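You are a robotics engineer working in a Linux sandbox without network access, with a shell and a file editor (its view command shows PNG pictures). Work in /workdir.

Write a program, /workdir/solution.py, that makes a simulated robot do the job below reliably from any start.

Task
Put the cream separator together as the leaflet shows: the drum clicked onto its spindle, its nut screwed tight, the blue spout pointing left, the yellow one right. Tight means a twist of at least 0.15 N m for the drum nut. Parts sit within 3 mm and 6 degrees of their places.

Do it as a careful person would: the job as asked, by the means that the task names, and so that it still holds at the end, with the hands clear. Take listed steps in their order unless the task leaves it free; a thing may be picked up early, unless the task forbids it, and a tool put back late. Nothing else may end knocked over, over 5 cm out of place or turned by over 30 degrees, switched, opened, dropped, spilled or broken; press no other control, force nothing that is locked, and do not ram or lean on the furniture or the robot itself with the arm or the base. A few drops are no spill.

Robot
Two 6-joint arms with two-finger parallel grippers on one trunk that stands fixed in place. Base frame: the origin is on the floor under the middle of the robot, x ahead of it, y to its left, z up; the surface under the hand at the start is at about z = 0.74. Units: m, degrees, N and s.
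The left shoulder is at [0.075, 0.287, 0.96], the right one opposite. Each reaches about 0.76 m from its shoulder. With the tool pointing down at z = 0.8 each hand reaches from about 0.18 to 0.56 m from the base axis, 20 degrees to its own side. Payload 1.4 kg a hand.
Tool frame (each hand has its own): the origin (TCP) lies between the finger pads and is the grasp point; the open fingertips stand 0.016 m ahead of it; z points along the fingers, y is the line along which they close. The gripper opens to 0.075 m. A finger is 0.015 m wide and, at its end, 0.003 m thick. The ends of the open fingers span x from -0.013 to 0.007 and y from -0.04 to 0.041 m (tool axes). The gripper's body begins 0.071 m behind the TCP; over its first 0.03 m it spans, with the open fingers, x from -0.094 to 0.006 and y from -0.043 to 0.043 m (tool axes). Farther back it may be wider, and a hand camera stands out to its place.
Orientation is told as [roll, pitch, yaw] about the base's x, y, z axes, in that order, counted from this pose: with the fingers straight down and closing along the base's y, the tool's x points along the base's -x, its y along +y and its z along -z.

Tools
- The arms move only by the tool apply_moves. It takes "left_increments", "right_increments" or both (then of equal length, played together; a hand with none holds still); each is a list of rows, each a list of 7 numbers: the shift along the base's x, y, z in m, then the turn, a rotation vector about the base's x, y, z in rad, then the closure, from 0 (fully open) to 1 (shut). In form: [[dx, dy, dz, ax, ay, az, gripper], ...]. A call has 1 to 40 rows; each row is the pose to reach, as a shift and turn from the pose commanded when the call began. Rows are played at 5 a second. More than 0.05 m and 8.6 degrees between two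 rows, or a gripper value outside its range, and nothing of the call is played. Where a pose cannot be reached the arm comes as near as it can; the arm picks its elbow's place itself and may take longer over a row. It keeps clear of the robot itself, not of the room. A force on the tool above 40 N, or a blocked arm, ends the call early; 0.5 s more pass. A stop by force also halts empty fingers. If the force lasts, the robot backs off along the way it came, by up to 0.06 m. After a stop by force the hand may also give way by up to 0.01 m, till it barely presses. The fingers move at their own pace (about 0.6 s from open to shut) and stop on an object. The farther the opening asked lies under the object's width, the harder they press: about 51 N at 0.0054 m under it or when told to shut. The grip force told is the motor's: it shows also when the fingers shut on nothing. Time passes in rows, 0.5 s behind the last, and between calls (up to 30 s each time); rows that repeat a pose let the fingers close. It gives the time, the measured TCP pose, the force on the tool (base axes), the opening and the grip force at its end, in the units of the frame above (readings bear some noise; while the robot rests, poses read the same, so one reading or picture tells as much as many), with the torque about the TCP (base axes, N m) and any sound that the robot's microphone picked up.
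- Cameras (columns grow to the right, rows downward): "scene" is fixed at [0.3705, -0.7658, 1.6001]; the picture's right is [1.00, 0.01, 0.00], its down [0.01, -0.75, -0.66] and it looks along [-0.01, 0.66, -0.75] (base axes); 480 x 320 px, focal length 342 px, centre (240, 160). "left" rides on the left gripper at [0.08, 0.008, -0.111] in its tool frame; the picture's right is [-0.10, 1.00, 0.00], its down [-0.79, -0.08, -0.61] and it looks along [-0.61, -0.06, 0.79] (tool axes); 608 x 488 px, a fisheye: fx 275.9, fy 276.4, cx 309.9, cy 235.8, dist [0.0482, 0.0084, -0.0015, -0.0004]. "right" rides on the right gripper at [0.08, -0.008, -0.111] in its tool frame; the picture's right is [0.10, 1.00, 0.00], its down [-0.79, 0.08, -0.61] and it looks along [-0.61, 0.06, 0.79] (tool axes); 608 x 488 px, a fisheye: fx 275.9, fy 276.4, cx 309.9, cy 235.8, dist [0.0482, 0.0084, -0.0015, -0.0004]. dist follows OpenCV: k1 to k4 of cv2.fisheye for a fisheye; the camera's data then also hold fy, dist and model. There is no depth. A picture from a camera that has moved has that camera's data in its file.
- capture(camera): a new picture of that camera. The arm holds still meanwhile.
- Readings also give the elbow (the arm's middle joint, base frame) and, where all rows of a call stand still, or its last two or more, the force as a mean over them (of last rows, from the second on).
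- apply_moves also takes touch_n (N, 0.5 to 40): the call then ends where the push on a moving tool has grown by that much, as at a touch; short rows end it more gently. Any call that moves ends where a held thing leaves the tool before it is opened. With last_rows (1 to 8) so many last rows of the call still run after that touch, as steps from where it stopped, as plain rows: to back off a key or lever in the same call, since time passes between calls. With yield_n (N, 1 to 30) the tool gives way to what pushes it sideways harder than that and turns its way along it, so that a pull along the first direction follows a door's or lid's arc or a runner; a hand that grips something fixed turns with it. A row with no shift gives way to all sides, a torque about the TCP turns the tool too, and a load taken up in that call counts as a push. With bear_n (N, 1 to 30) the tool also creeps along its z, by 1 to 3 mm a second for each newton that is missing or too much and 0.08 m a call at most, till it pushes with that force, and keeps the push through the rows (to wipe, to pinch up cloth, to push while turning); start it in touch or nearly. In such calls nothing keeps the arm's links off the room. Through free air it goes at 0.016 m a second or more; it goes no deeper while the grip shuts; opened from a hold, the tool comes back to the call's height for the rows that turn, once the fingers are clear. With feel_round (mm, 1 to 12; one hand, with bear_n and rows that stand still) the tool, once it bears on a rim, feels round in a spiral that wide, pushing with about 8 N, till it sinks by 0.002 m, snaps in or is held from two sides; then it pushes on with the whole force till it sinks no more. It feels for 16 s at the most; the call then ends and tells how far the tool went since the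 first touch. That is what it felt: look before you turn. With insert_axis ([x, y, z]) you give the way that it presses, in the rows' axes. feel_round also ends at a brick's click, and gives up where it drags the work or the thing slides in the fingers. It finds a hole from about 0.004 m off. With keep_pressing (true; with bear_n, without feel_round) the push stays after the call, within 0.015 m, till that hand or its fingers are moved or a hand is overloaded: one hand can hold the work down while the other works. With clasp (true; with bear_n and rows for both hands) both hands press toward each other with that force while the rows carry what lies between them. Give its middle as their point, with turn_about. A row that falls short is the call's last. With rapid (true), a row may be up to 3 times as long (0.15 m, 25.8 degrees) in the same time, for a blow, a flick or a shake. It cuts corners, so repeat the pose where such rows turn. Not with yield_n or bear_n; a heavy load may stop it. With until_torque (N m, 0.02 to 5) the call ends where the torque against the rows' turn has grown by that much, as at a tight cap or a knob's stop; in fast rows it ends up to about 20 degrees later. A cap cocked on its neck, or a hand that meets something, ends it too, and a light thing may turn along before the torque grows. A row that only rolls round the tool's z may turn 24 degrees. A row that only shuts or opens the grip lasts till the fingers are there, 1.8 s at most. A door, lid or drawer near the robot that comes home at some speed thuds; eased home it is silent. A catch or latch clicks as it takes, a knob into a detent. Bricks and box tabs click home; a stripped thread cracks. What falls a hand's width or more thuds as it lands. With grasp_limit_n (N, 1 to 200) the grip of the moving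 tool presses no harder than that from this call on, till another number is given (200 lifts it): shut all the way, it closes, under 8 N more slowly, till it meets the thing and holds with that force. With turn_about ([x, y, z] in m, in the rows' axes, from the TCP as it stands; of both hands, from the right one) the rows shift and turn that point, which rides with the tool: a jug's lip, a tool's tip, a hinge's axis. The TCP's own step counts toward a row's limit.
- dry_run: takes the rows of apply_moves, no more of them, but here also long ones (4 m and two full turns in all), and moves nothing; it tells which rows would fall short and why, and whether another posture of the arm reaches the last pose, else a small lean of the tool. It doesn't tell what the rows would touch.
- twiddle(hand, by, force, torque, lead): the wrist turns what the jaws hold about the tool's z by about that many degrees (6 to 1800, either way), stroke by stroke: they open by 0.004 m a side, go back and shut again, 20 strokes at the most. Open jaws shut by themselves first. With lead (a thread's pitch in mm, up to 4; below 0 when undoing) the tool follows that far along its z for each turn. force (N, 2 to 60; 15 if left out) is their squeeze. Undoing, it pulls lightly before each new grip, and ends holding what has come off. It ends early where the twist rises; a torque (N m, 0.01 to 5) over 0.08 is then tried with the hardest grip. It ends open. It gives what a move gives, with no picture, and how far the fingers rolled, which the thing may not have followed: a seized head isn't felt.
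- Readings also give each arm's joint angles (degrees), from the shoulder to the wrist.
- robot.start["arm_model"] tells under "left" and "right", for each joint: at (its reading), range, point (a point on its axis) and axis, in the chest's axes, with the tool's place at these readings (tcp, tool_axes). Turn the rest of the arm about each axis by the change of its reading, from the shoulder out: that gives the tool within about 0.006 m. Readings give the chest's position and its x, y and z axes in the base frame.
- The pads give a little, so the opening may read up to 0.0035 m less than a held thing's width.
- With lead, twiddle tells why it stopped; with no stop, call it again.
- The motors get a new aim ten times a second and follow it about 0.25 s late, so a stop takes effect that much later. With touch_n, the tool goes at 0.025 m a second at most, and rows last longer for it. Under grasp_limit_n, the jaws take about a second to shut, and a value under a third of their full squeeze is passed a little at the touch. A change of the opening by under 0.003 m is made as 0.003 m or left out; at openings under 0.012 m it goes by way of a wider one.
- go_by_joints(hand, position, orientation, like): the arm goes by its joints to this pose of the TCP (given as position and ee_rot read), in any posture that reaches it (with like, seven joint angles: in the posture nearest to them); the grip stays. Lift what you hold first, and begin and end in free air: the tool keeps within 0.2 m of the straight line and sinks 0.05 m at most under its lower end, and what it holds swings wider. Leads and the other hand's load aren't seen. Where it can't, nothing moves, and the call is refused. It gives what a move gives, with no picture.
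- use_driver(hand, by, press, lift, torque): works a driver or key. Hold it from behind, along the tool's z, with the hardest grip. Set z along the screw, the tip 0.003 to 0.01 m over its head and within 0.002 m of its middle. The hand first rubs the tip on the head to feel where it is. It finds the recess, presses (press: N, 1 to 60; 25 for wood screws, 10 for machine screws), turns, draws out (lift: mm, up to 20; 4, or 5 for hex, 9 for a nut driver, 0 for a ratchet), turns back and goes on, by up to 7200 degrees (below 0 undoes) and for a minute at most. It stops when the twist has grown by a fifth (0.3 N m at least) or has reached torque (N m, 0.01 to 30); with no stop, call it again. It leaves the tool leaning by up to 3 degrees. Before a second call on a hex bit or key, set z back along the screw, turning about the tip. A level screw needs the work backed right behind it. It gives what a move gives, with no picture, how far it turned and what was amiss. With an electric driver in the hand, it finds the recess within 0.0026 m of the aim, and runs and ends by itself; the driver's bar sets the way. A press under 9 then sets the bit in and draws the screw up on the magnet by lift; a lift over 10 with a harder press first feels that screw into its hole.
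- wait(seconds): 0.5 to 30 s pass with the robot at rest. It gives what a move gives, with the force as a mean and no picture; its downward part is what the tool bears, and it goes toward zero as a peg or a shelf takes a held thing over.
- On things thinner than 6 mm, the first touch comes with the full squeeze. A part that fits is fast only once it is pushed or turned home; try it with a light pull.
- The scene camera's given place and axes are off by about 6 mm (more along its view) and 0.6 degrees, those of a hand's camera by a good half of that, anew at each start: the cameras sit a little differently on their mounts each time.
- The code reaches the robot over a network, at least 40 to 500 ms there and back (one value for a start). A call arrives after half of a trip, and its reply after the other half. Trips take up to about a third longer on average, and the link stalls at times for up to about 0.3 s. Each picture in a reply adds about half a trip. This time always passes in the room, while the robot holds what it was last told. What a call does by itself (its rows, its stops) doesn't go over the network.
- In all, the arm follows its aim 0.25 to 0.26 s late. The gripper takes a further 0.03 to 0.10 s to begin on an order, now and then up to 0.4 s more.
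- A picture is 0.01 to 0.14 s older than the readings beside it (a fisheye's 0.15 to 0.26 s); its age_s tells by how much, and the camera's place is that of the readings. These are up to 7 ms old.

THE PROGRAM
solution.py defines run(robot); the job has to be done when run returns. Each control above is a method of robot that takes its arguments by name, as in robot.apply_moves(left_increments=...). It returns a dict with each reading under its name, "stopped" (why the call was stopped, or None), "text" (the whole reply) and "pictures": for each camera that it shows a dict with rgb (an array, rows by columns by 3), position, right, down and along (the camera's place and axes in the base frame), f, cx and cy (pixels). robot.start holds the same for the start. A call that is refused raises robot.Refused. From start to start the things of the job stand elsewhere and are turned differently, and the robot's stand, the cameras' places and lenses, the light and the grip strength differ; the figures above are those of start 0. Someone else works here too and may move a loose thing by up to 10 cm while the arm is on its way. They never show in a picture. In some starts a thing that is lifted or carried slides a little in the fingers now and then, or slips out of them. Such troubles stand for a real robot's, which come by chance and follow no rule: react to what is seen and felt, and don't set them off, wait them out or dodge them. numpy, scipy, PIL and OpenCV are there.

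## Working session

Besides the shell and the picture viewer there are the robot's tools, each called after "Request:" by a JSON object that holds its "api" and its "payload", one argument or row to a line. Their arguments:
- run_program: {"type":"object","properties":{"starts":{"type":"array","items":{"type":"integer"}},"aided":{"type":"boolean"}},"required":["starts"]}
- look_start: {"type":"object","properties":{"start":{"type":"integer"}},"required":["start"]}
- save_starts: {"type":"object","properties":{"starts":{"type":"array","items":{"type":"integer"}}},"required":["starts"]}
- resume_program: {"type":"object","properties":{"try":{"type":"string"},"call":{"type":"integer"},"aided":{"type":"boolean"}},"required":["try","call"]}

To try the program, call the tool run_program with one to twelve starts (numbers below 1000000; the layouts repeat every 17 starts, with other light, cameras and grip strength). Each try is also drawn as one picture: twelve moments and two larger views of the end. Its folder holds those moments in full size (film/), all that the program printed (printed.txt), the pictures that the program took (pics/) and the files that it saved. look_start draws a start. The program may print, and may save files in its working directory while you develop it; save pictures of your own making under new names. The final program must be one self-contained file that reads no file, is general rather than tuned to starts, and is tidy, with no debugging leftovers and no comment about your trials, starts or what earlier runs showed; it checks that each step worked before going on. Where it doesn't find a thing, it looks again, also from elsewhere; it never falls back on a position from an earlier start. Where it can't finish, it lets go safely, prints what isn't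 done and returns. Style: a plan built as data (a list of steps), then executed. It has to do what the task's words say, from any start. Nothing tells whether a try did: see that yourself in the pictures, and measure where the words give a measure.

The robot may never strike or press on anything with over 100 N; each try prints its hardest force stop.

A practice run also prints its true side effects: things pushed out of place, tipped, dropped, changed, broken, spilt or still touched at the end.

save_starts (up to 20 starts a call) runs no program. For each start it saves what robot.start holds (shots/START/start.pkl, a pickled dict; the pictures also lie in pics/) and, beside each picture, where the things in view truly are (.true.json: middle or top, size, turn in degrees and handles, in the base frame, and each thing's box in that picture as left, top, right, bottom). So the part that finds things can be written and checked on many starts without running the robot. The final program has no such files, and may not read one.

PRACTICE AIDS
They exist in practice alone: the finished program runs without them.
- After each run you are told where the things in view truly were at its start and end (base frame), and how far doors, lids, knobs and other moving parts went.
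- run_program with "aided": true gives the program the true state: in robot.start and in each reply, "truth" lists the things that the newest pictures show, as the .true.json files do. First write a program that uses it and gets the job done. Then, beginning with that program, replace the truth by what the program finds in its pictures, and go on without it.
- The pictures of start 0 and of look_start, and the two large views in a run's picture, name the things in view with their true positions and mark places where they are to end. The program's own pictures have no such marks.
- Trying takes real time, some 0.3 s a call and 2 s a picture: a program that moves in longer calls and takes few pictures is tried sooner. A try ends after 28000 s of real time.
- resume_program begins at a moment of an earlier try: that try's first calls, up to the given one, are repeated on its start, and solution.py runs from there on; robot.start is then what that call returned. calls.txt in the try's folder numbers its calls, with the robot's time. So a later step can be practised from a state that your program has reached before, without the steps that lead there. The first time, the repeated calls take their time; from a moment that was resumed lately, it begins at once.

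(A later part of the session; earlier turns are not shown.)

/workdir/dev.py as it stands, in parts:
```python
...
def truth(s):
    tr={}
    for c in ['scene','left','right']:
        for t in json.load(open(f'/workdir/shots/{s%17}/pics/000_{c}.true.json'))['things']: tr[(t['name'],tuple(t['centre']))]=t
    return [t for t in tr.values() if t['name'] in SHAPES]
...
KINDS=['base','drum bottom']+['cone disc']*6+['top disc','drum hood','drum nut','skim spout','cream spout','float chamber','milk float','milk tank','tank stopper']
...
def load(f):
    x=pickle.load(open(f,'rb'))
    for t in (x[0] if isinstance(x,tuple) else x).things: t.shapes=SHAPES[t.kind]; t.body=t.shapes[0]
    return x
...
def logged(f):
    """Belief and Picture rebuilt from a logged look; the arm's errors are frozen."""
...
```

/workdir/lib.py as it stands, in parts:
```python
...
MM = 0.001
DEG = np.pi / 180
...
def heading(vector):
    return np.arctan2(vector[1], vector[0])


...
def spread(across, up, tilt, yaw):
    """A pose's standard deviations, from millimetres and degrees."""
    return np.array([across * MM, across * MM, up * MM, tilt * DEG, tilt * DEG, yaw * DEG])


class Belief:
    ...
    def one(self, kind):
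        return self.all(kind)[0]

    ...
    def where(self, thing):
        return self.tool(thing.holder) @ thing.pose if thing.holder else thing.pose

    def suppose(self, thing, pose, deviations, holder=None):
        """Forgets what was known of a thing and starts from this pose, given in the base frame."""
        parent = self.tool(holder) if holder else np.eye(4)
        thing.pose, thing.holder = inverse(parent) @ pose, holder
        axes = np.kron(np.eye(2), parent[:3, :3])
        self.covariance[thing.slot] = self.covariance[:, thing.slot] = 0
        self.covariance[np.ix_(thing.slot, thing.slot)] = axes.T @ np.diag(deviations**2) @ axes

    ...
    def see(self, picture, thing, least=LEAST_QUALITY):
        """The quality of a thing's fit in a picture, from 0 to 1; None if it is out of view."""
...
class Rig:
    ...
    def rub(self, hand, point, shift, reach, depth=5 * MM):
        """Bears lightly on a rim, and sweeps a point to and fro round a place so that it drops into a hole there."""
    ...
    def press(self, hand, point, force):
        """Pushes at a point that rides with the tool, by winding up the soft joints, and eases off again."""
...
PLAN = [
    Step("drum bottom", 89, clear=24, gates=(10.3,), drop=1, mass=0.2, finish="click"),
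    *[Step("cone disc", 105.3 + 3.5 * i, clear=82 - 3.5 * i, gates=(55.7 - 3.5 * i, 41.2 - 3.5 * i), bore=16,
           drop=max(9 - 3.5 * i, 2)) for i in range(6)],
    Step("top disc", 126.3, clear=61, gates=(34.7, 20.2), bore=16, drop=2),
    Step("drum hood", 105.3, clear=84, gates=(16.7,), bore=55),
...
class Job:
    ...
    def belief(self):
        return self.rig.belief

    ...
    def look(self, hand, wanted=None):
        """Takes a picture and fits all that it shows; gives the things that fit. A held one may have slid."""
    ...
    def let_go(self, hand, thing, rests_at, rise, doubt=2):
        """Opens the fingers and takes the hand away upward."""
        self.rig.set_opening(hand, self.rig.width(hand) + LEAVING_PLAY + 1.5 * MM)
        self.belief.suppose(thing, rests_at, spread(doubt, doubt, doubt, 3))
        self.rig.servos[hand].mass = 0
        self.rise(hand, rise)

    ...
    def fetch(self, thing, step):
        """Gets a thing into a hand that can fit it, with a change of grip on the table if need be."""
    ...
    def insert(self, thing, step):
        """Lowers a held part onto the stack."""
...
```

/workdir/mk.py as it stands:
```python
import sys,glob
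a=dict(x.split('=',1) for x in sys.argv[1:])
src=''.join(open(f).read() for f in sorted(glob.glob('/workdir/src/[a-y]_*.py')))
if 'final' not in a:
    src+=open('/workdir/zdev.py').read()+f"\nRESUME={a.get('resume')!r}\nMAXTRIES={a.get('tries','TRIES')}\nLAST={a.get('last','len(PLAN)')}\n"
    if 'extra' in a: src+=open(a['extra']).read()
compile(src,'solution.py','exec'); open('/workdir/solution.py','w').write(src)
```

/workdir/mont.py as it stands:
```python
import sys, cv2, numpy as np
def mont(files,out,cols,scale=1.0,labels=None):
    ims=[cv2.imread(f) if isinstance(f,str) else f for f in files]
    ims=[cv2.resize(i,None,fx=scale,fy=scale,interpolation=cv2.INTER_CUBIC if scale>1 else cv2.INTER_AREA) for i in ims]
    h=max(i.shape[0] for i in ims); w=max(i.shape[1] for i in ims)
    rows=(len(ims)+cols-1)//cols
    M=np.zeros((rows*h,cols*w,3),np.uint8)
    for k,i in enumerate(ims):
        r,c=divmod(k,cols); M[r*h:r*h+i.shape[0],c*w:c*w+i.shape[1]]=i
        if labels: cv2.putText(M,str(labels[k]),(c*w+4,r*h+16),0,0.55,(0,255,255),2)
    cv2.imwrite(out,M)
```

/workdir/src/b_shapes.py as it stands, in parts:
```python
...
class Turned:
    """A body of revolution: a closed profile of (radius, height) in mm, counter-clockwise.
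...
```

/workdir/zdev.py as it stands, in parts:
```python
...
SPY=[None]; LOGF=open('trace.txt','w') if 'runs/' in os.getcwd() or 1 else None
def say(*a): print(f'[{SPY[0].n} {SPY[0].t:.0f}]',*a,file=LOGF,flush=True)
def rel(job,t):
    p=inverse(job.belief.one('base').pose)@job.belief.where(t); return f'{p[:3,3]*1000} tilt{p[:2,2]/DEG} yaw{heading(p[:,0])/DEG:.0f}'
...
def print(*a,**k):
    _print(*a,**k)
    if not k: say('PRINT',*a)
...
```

View /workdir/v/a.png

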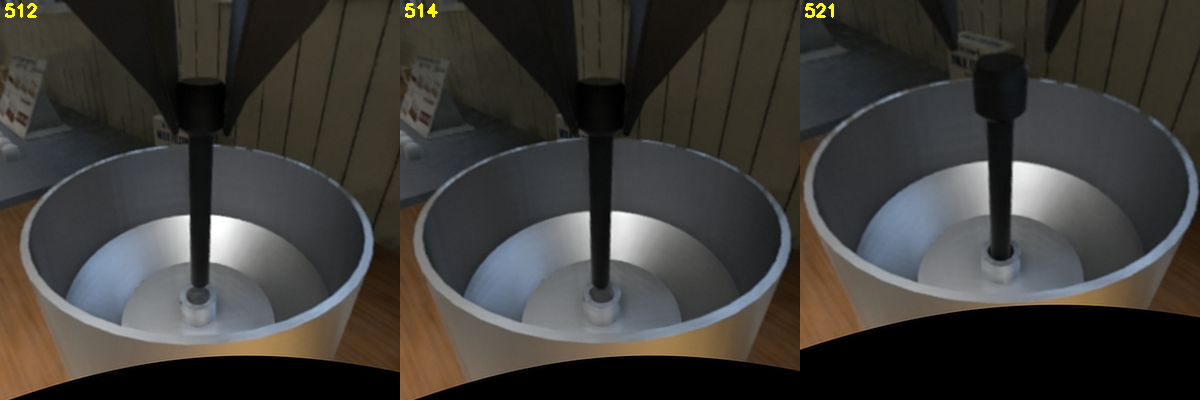

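```bash
cd /workdir && cat > x7.py <<'E'
def before(job):
    step=PLAN[15]; thing=job.belief.one('tank stopper'); rig=job.rig
    job.fetch(thing,step); job.insert(thing,step); hand=thing.holder
    def tr(tag):
        T=SPY[0].capture(camera='scene')['truth']
        say(tag,rel(job,thing),[(t['name'][-4:],t['centre'],t['tilt'],t['foot_top_z']) for t in T if t['name'] in('tank stopper','milk tank')])
    tr('inserted'); job.look(hand)
    for f in (4,8,14,22):
        rig.press(hand,job.belief.where(thing)[:3,3],-f*Z); tr(f'pressed{f}')
    job.look(hand)
    rig.rub(hand,job.belief.where(thing)[:3,3],np.zeros(3),1.5*MM); tr('rubbed')
    job.look(hand)
    job.let_go(hand,thing,job.belief.where(thing),30*MM); tr('free'); job.look(hand)
    return 16
E
python3 mk.py resume=034_start6/state15.pkl extra=x7.py
```

```text
(no output)
```

Request:
{"api": "resume_program", "payload": {
  "try": "034_start6",
  "call": 497,
  "aided": true
}}

```text
start 6: the program ran to its end; ended at 1278 s after 44 calls; force stops 0; side effects: none; picture: runs/035_start6/film.png
truly, at the start (base frame, m): cone disc middle [0.328, -0.198, 0.771], turned -100.0 degrees; cone disc middle [0.313, -0.285, 0.771], turned -100.0 degrees; cone disc middle [0.297, -0.371, 0.771], turned -100.0 degrees; cone disc middle [0.414, -0.213, 0.771], turned -100.0 degrees; cone disc middle [0.399, -0.3, 0.771], turned -100.0 degrees; cone disc middle [0.384, -0.387, 0.771], turned -100.0 degrees; top disc middle [0.501, -0.229, 0.777], turned -100.0 degrees; drum hood middle [0.266, 0.139, 0.769], turned -64.0 degrees; skim spout middle [0.283, 0.427, 0.765], turned 80.0 degrees; cream spout middle [0.464, 0.209, 0.765], turned 105.0 degrees; float chamber middle [0.566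, 0.42, 0.758], turned -70.0 degrees; milk float middle [0.304, 0.041, 0.748], turned 17.0 degrees; milk tank middle [0.662, 0.092, 0.79], turned -86.0 degrees; tank stopper middle [0.471, -0.402, 0.813], turned -100.0 degrees; drum bottom middle [0.321, -0.077, 0.784], turned -71.0 degrees; drum nut middle [0.527, 0.053, 0.746], turned -11.0 degrees
truly, at the end (base frame, m): skim spout middle [0.405, 0.069, 0.852], turned 90.0 degrees; cream spout middle [0.406, -0.009, 0.896], turned -88.0 degrees; float chamber middle [0.405, 0.03, 0.933], turned -115.0 degrees; milk float middle [0.404, 0.031, 0.932], turned 17.0 degrees; milk tank middle [0.405, 0.029, 0.995], turned -90.0 degrees; tank stopper middle [0.404, 0.029, 1.015], turned -41.0 degrees; drum bottom middle [0.405, 0.03, 0.873], turned -57.0 degrees; drum nut middle [0.405, 0.03, 0.91], turned 5.0 degrees
```

```bash
cd /workdir && cat runs/035_start6/trace.txt | cut -c1-330
```

```text
[497 1192] TAKE tank stopper right cost0.4 w21.2 tilt40 h113 [ 452.6 -413.3  865.9] [-16.3  12.7 124.6   2.9  89.1  -1. ] 
[503 1209] look r stop.53 | stop [  66.9 -433.1   12.2] tilt[ 0. -0.] yaw1
[505 1212] look r stop.53 | stop [  66.9 -432.8   12.3] tilt[-0.  0.] yaw1
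[509 1220]   grip 0->20.7 53.0N
[511 1223] look r stop.62 | stop [  71.9 -432.4   52.6] tilt[-4.1  1. ] yaw1
[513 1233]   move 35.0 err [-2.2 -0.   0.4] [ -2.2   0.1 244.6] tilt[ 0. -0.] yaw60 F [ 0.  -0.3  0.3]
[514 1233] look r stop.83 | stop [ -6.2  -4.3 245.3] tilt[2.2 2.2] yaw60
[515 1237]   move 12.0 err [ 0.5  0.4 -0.7] [  0.2   0.1 237.9] tilt[0.1 0.1] yaw60 F [ 0.4  0.8 -0.8]
[516 1237] look r stop.85 | stop [ -0.6   0.9 238. ] tilt[ 0.1 -0.1] yaw60
[517 1239]   move 4.0 err [-0.6 -0.1 -0.5] [ -0.9  -0.7 237.4] tilt[-0.   0.3] yaw60 F [1.4 0.7 0.5]
[518 1241]   move 4.0 err [-0.4 -0.3  2. ] [ -0.3  -0.3 225.7] tilt[1.1 1.2] yaw60 F [-2.5 -1.7 -3.7]
[519 1244]   move 12.0 err [-2.5 -2.2 16.3] [  0.4  -0.2 226. ] tilt[-1.5 -1.1] yaw60 F [-0.2 -1.1  4.9]
[520 1244] inserted [  0.4  -0.2 226. ] tilt[-1.5 -1.1] yaw60 [('tank', [0.405, 0.029, 0.995], 0, [0.945, 1.045]), ('pper', [0.404, 0.029, 1.025], 0, [0.964, 1.086])]
[521 1244] look r stop.79 | stop [  0.4  -0.1 225.9] tilt[-1.6 -1.2] yaw60
[524 1248] pressed4 [  0.5   0.  225.7] tilt[-1.5 -1.2] yaw60 [('tank', [0.405, 0.029, 0.995], 0, [0.945, 1.045]), ('pper', [0.404, 0.029, 1.025], 0, [0.964, 1.086])]
[527 1252] pressed8 [ -0.3   0.1 225.7] tilt[-1.5 -1.2] yaw60 [('tank', [0.405, 0.029, 0.995], 0, [0.945, 1.045]), ('pper', [0.404, 0.029, 1.025], 0, [0.964, 1.086])]
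[530 1256] pressed14 [ -0.4   0.1 225.7] tilt[-1.5 -1.3] yaw60 [('tank', [0.405, 0.029, 0.995], 0, [0.945, 1.045]), ('pper', [0.404, 0.029, 1.025], 0, [0.964, 1.086])]
[533 1261] pressed22 [ -0.8  -3.1 215.4] tilt[-0.5 -0.2] yaw60 [('tank', [0.405, 0.029, 0.995], 0, [0.945, 1.045]), ('pper', [0.404, 0.029, 1.015], 0, [0.953, 1.076])]
[534 1261] look r stop.77 | stop [ -0.8  -2.1 215.5] tilt[-0.6 -0.4] yaw60
[535 1271]   RUB [ -1.8  -1.7 215.1] tilt[-0.5 -0.4] yaw60
[536 1271] rubbed [ -1.8  -1.7 215.1] tilt[-0.5 -0.4] yaw60 [('tank', [0.405, 0.029, 0.995], 0, [0.945, 1.045]), ('pper', [0.404, 0.029, 1.015], 0, [0.953, 1.076])]
[537 1271] look r stop.76 | stop [ -0.9  -1.5 215.4] tilt[-0.7 -0.5] yaw60
[540 1276] free [ -0.9  -1.5 215.4] tilt[-0.7 -0.5] yaw60 [('tank', [0.405, 0.029, 0.995], 0, [0.945, 1.045]), ('pper', [0.404, 0.029, 1.015], 0, [0.953, 1.076])]
[541 1276] look r stop.72 | stop [ -0.1  -1.3 214.7] tilt[-0.3 -0.2] yaw60
[541 1276] CHECKPOINT 16 call 541
```

```bash
cd /workdir && python3 sh2.py 035_start6 511 516 541 half=75 h=1.25; python3 - <<'E'
from dev import *
for s in range(9):
    x=load(f'sv{s}.pkl'); B=x[0] if isinstance(x,tuple) else x
    b=B.one('base').pose; print(s,b[:3,3]*1000,round(heading(b[:,0])/DEG,1))
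E
```

```text
0 [406.49  81.59 739.93] 0.1
1 [454.8   83.21 739.91] 0.2
2 [340.97  32.87 739.94] -0.0
3 [409.48  22.3  739.98] -1.4
4 [406.78  27.55 739.96] -0.5
5 [398.98 -22.36 739.99] -0.2
6 [403.35  21.63 739.97] -1.2
7 [362.64  70.2  739.96] -1.5
8 [507.63 -21.4  739.93] 0.1
```

View /workdir/v/a.png

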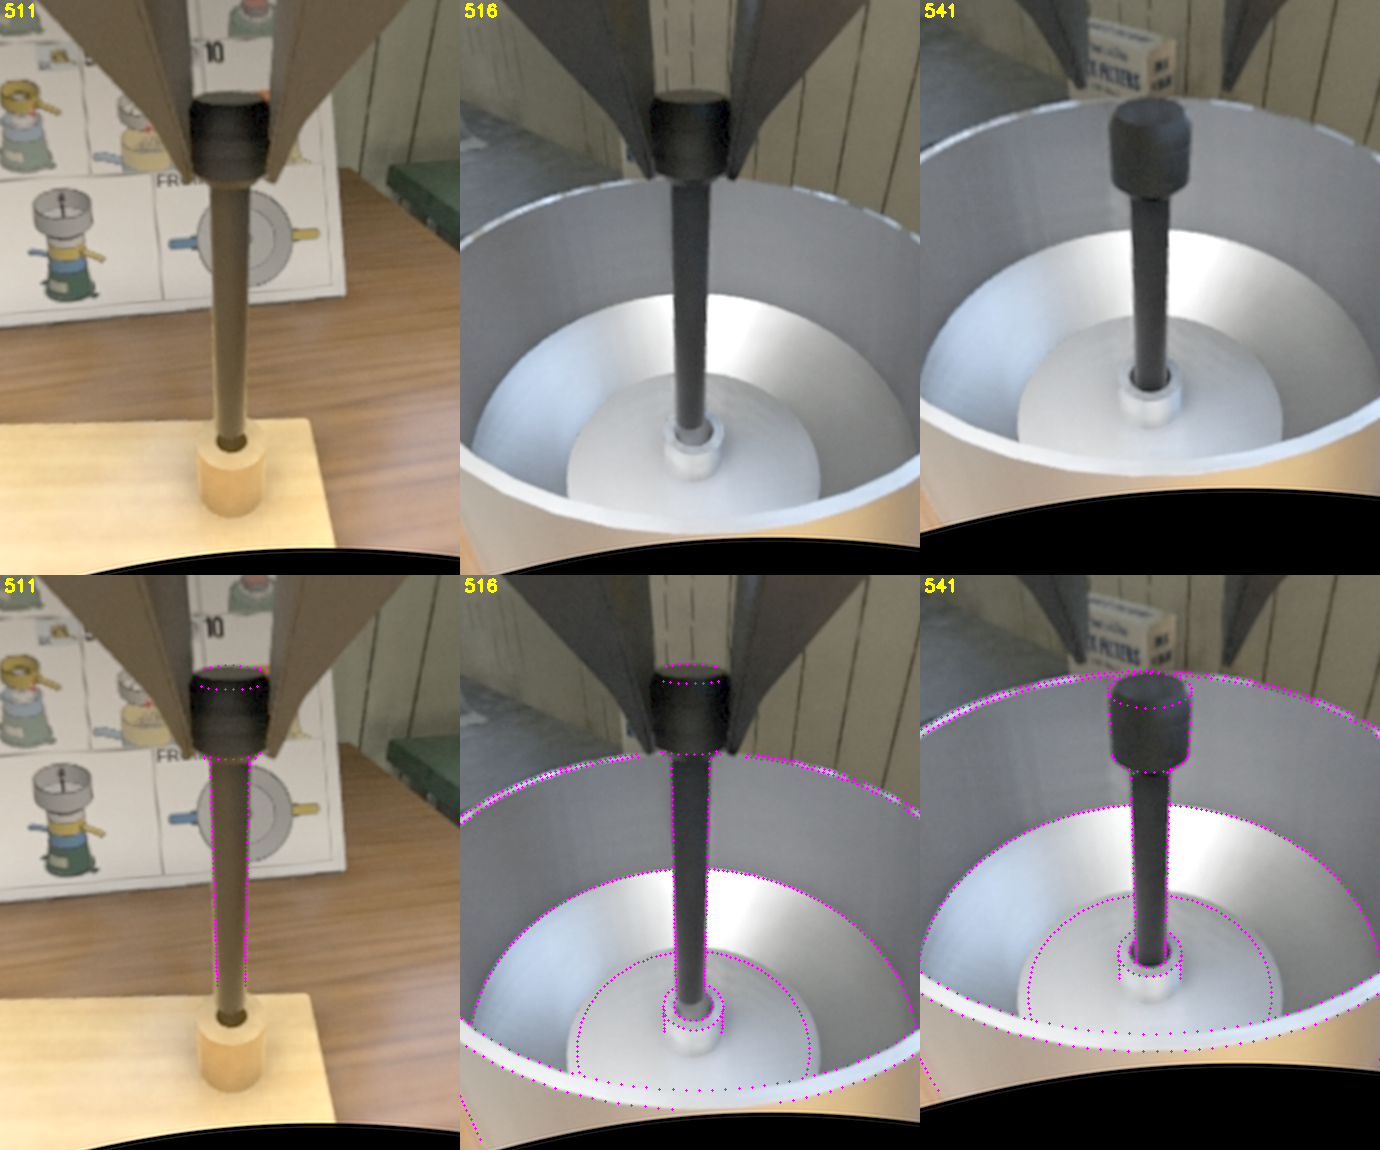

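```bash
cd /workdir && cat > fitshape.py <<'E'
from dev import *
def fit_shape(kind,files,make,x0,steps,dev=(1.5,1.5,2,1),rounds=3):
    L=[logged(f) for f in files]; P0=[B.one(kind).pose for B,p in L]
    def score(x):
        shape=make(*x); qs=[]
        for (B,p),pose in zip(L,P0):
            t=B.one(kind); t.body=shape; t.shapes=[shape]+t.shapes[1:]; B.suppose(t,pose,spread(*dev)); qs.append(B.see(p,t,9) or 0)
        return np.mean(qs),qs
    x=np.array(x0,float); best,qs=score(x); print(round(best,3),np.round(qs,2))
    for r in range(rounds):
        for st in steps:
            d=np.zeros(len(x))
            for i,v in st.items(): d[i]=v/2**r
            for k in (1,-1,2,-2):
                s,q=score(x+k*d)
                if s>best+0.001: best,qs,x=s,q,x+k*d; break
        print(round(best,3),x,flush=True)
    print(np.round(qs,2)); return x
E
cat > t21.py <<'E'
from fitshape import *
F=[f'runs/034_start6/look{n:04}.pkl' for n in (476,478,484,489,496,512,521)]+[f'runs/035_start6/look{n:04}.pkl' for n in (516,541)]
def tank(fr,fz,so,si,sz,cr,cz,ro,ri,oz):
    return Turned([(0,0),(50,0),(50,6),(55,6),(ro,oz),(ro,100),(ri,100),(cr,cz),(fr,fz),(so,fz),(so,sz),(si,sz),(si,fz),(0,fz)],dull=(1,2,3,9,12))
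fit_shape('milk tank',F,tank,[51.5,8,11.5,7.8,24,81.7,36.4,85.1,81.7,34.4],[{0:1},{1:1},{2:.6},{3:.6},{4:1},{6:1},{5:.5,8:.5},{7:.4},{9:1}])
E
time python3 t21.py
```

```text
0.668 [0.61 0.64 0.54 0.71 0.72 0.71 0.68 0.71 0.7 ]
0.706 [52.5  8.  12.1  7.2 25.  81.7 36.4 85.1 81.7 34.4]
0.709 [52.5  8.  11.8  7.2 25.5 81.7 36.4 85.1 81.7 34.4]
0.714 [52.5   8.   11.8   7.5  25.75 81.7  36.15 85.1  81.7  34.4 ]
[0.69 0.65 0.55 0.71 0.75 0.78 0.75 0.77 0.77]
real	0m16.726s
user	0m32.921s
sys	0m0.148s
```

```bash
cd /workdir && cat > t22.py <<'E'
from fitshape import *
F=[f'runs/034_start6/look{n:04}.pkl' for n in (503,505,509,512,514)]+[f'runs/035_start6/look{n:04}.pkl' for n in (503,505,511,514,516,521,534,541)]
def st(r,z0,z1,kr,z2,tr):
    return Turned([(0,0),(r,0),(r,z0),(kr,z1),(kr,z2),(tr,123),(0,123)],dull=(2,4))
fit_shape('tank stopper',F,st,[5.5,100,104,10.7,119,8.5],[{0:.3},{1:1.5},{2:1.5},{3:.3},{4:1.5},{5:1}],dev=(1.5,2.5,1,1))
E
time python3 t22.py
```

```text
0.723 [0.57 0.59 0.61 0.87 0.87 0.54 0.61 0.55 0.84 0.88 0.82 0.82 0.81]
0.731 [  5.5  98.5 104.   10.7 120.5   8.5]
0.733 [  5.5   98.5  104.    10.85 120.5    8.5 ]
0.737 [  5.58  98.88 104.    10.85 120.5    8.5 ]
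[0.57 0.6  0.62 0.88 0.87 0.52 0.63 0.59 0.87 0.91 0.85 0.83 0.84]
real	0m11.535s
user	0m22.653s
sys	0m0.076s
```

```bash
cd /workdir && cat t14.py; echo -----; cat t18.py; echo ----; python3 -c "
from dev import *
for s in range(17):
    T=truth(s); print(s,len(T),[k for k in set(KINDS[1:]) if sum(t['name']==k for t in T)<KINDS.count(k)])
T=json.load(open('shots/0/pics/000_scene.true.json')); print([t['name'] for t in T['things']]); print(T['things'][0])
"; ls runs
```

```text
from dev import *
SEATS=[(s.kind,s.seat+s.drop,s.clear-s.drop,s.yaw) for s in PLAN]
for s in map(int,sys.argv[1:]):
    B,R,P=pickle.load(open(f'sv{s}.pkl','rb')); PL=Planner(B,R); base=B.one('base')
    for t in B.things: t.shapes=SHAPES[t.kind]; t.body=t.shapes[0]
    print('start',s,end=': ')
    for k,z,rise,yaw in SEATS:
        th=[t for t in B.all(k) if not t.fitted][0]; goal=base.pose@frame([0,0,z*MM],turn((yaw or 0)*DEG*Z)); t0=time.time()
        for rep in range(2):
            g=PL.transfer(th,goal,rise*MM)
            if g is None: print(k,'NONE',end=' | '); break
            tool=th.pose@g.pose
            if k!='cone disc' or g.cost>1.5 or g.stage is not None: print(f"{k.split()[-1] if 'spout' not in k else k[:4]} {g.hand[0]} c{g.cost:.1f} a{np.arctan2(g.pose[2,0],-g.pose[2,2])/-DEG:.0f}"+(f" STAGE({g.stage[0,3]:.2f},{g.stage[1,3]:.2f},t{angle_between(g.stage[:3,2],Z)/DEG:.0f})" if g.stage is not None else '')+(f' {time.time()-t0:.0f}s' if time.time()-t0>1.5 else ''),end=' | ')
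            if g.stage is None: break
            th.pose=g.stage
        th.pose=goal; th.fitted=True
    print()
-----
from dev import *
job=state('029_start6/state13.pkl'); B=job.belief; P=job.planner
for i in (13,14,15):
    step=PLAN[i]; t=B.one(step.kind)
    t0=time.time(); g=P.transfer(t,job.seat_of(step,step.drop),(step.clear-step.drop)*MM); print(step.kind,time.time()-t0,g.cost,g.hand,g.stage is not None)
    h=g.hand; B.readings[h].width=g.grip.width*MM+0.018
    tool=P.hover(h,t.pose@g.pose); print('hover',(tool-t.pose@g.pose)[:3,3]*1000)
    t0=time.time(); path=next(P.paths(h,tool)); print(time.time()-t0,P.judge(h,path[None],P.riding(h)))
    print(P.clearance(h,path,P.riding(h),B.bodies(None))[::3]*1000); print(tool_at(h,path)[::4,:3,3].T)
----
0 16 []
1 16 []
2 16 []
3 16 []
4 16 []
5 16 []
6 16 []
7 16 []
8 16 []
9 16 []
10 16 []
11 16 []
12 16 []
13 16 []
14 16 []
15 16 []
16 16 []
['cone disc', 'cone disc', 'cone disc', 'cone disc', 'cone disc', 'cone disc', 'top disc', 'drum hood', 'skim spout', 'cream spout', 'float chamber', 'milk float', 'milk tank', 'tank stopper', 'drum bottom', 'drum nut']
{'name': 'cone disc', 'centre': [0.255, -0.142, 0.771], 'size': [0.056, 0.056, 0.018], 'yaw': -91.0, 'tilt': 0, 'foot_top_z': [0.762, 0.78], 'box': [198, 177, 216, 192]}
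002_start1
003_start0
004_start0
005_start0
006_start0
006_start6
007_start0
008_start0
009_start0
009_start1
009_start2
009_start3
009_start4
009_start5
009_start6
009_start7
009_start8
010_start0
011_start0
012_start0
012_start6
013_start0
014_start6
015_start6
016_start6
017_start6
018_start6
019_start6
020_start6
021_start6
022_start6
023_start6
024_start6
025_start6
026_start6
027_start6
028_start6
029_start6
030_start6
031_start6
032_start6
033_start6
034_start6
035_start6
```

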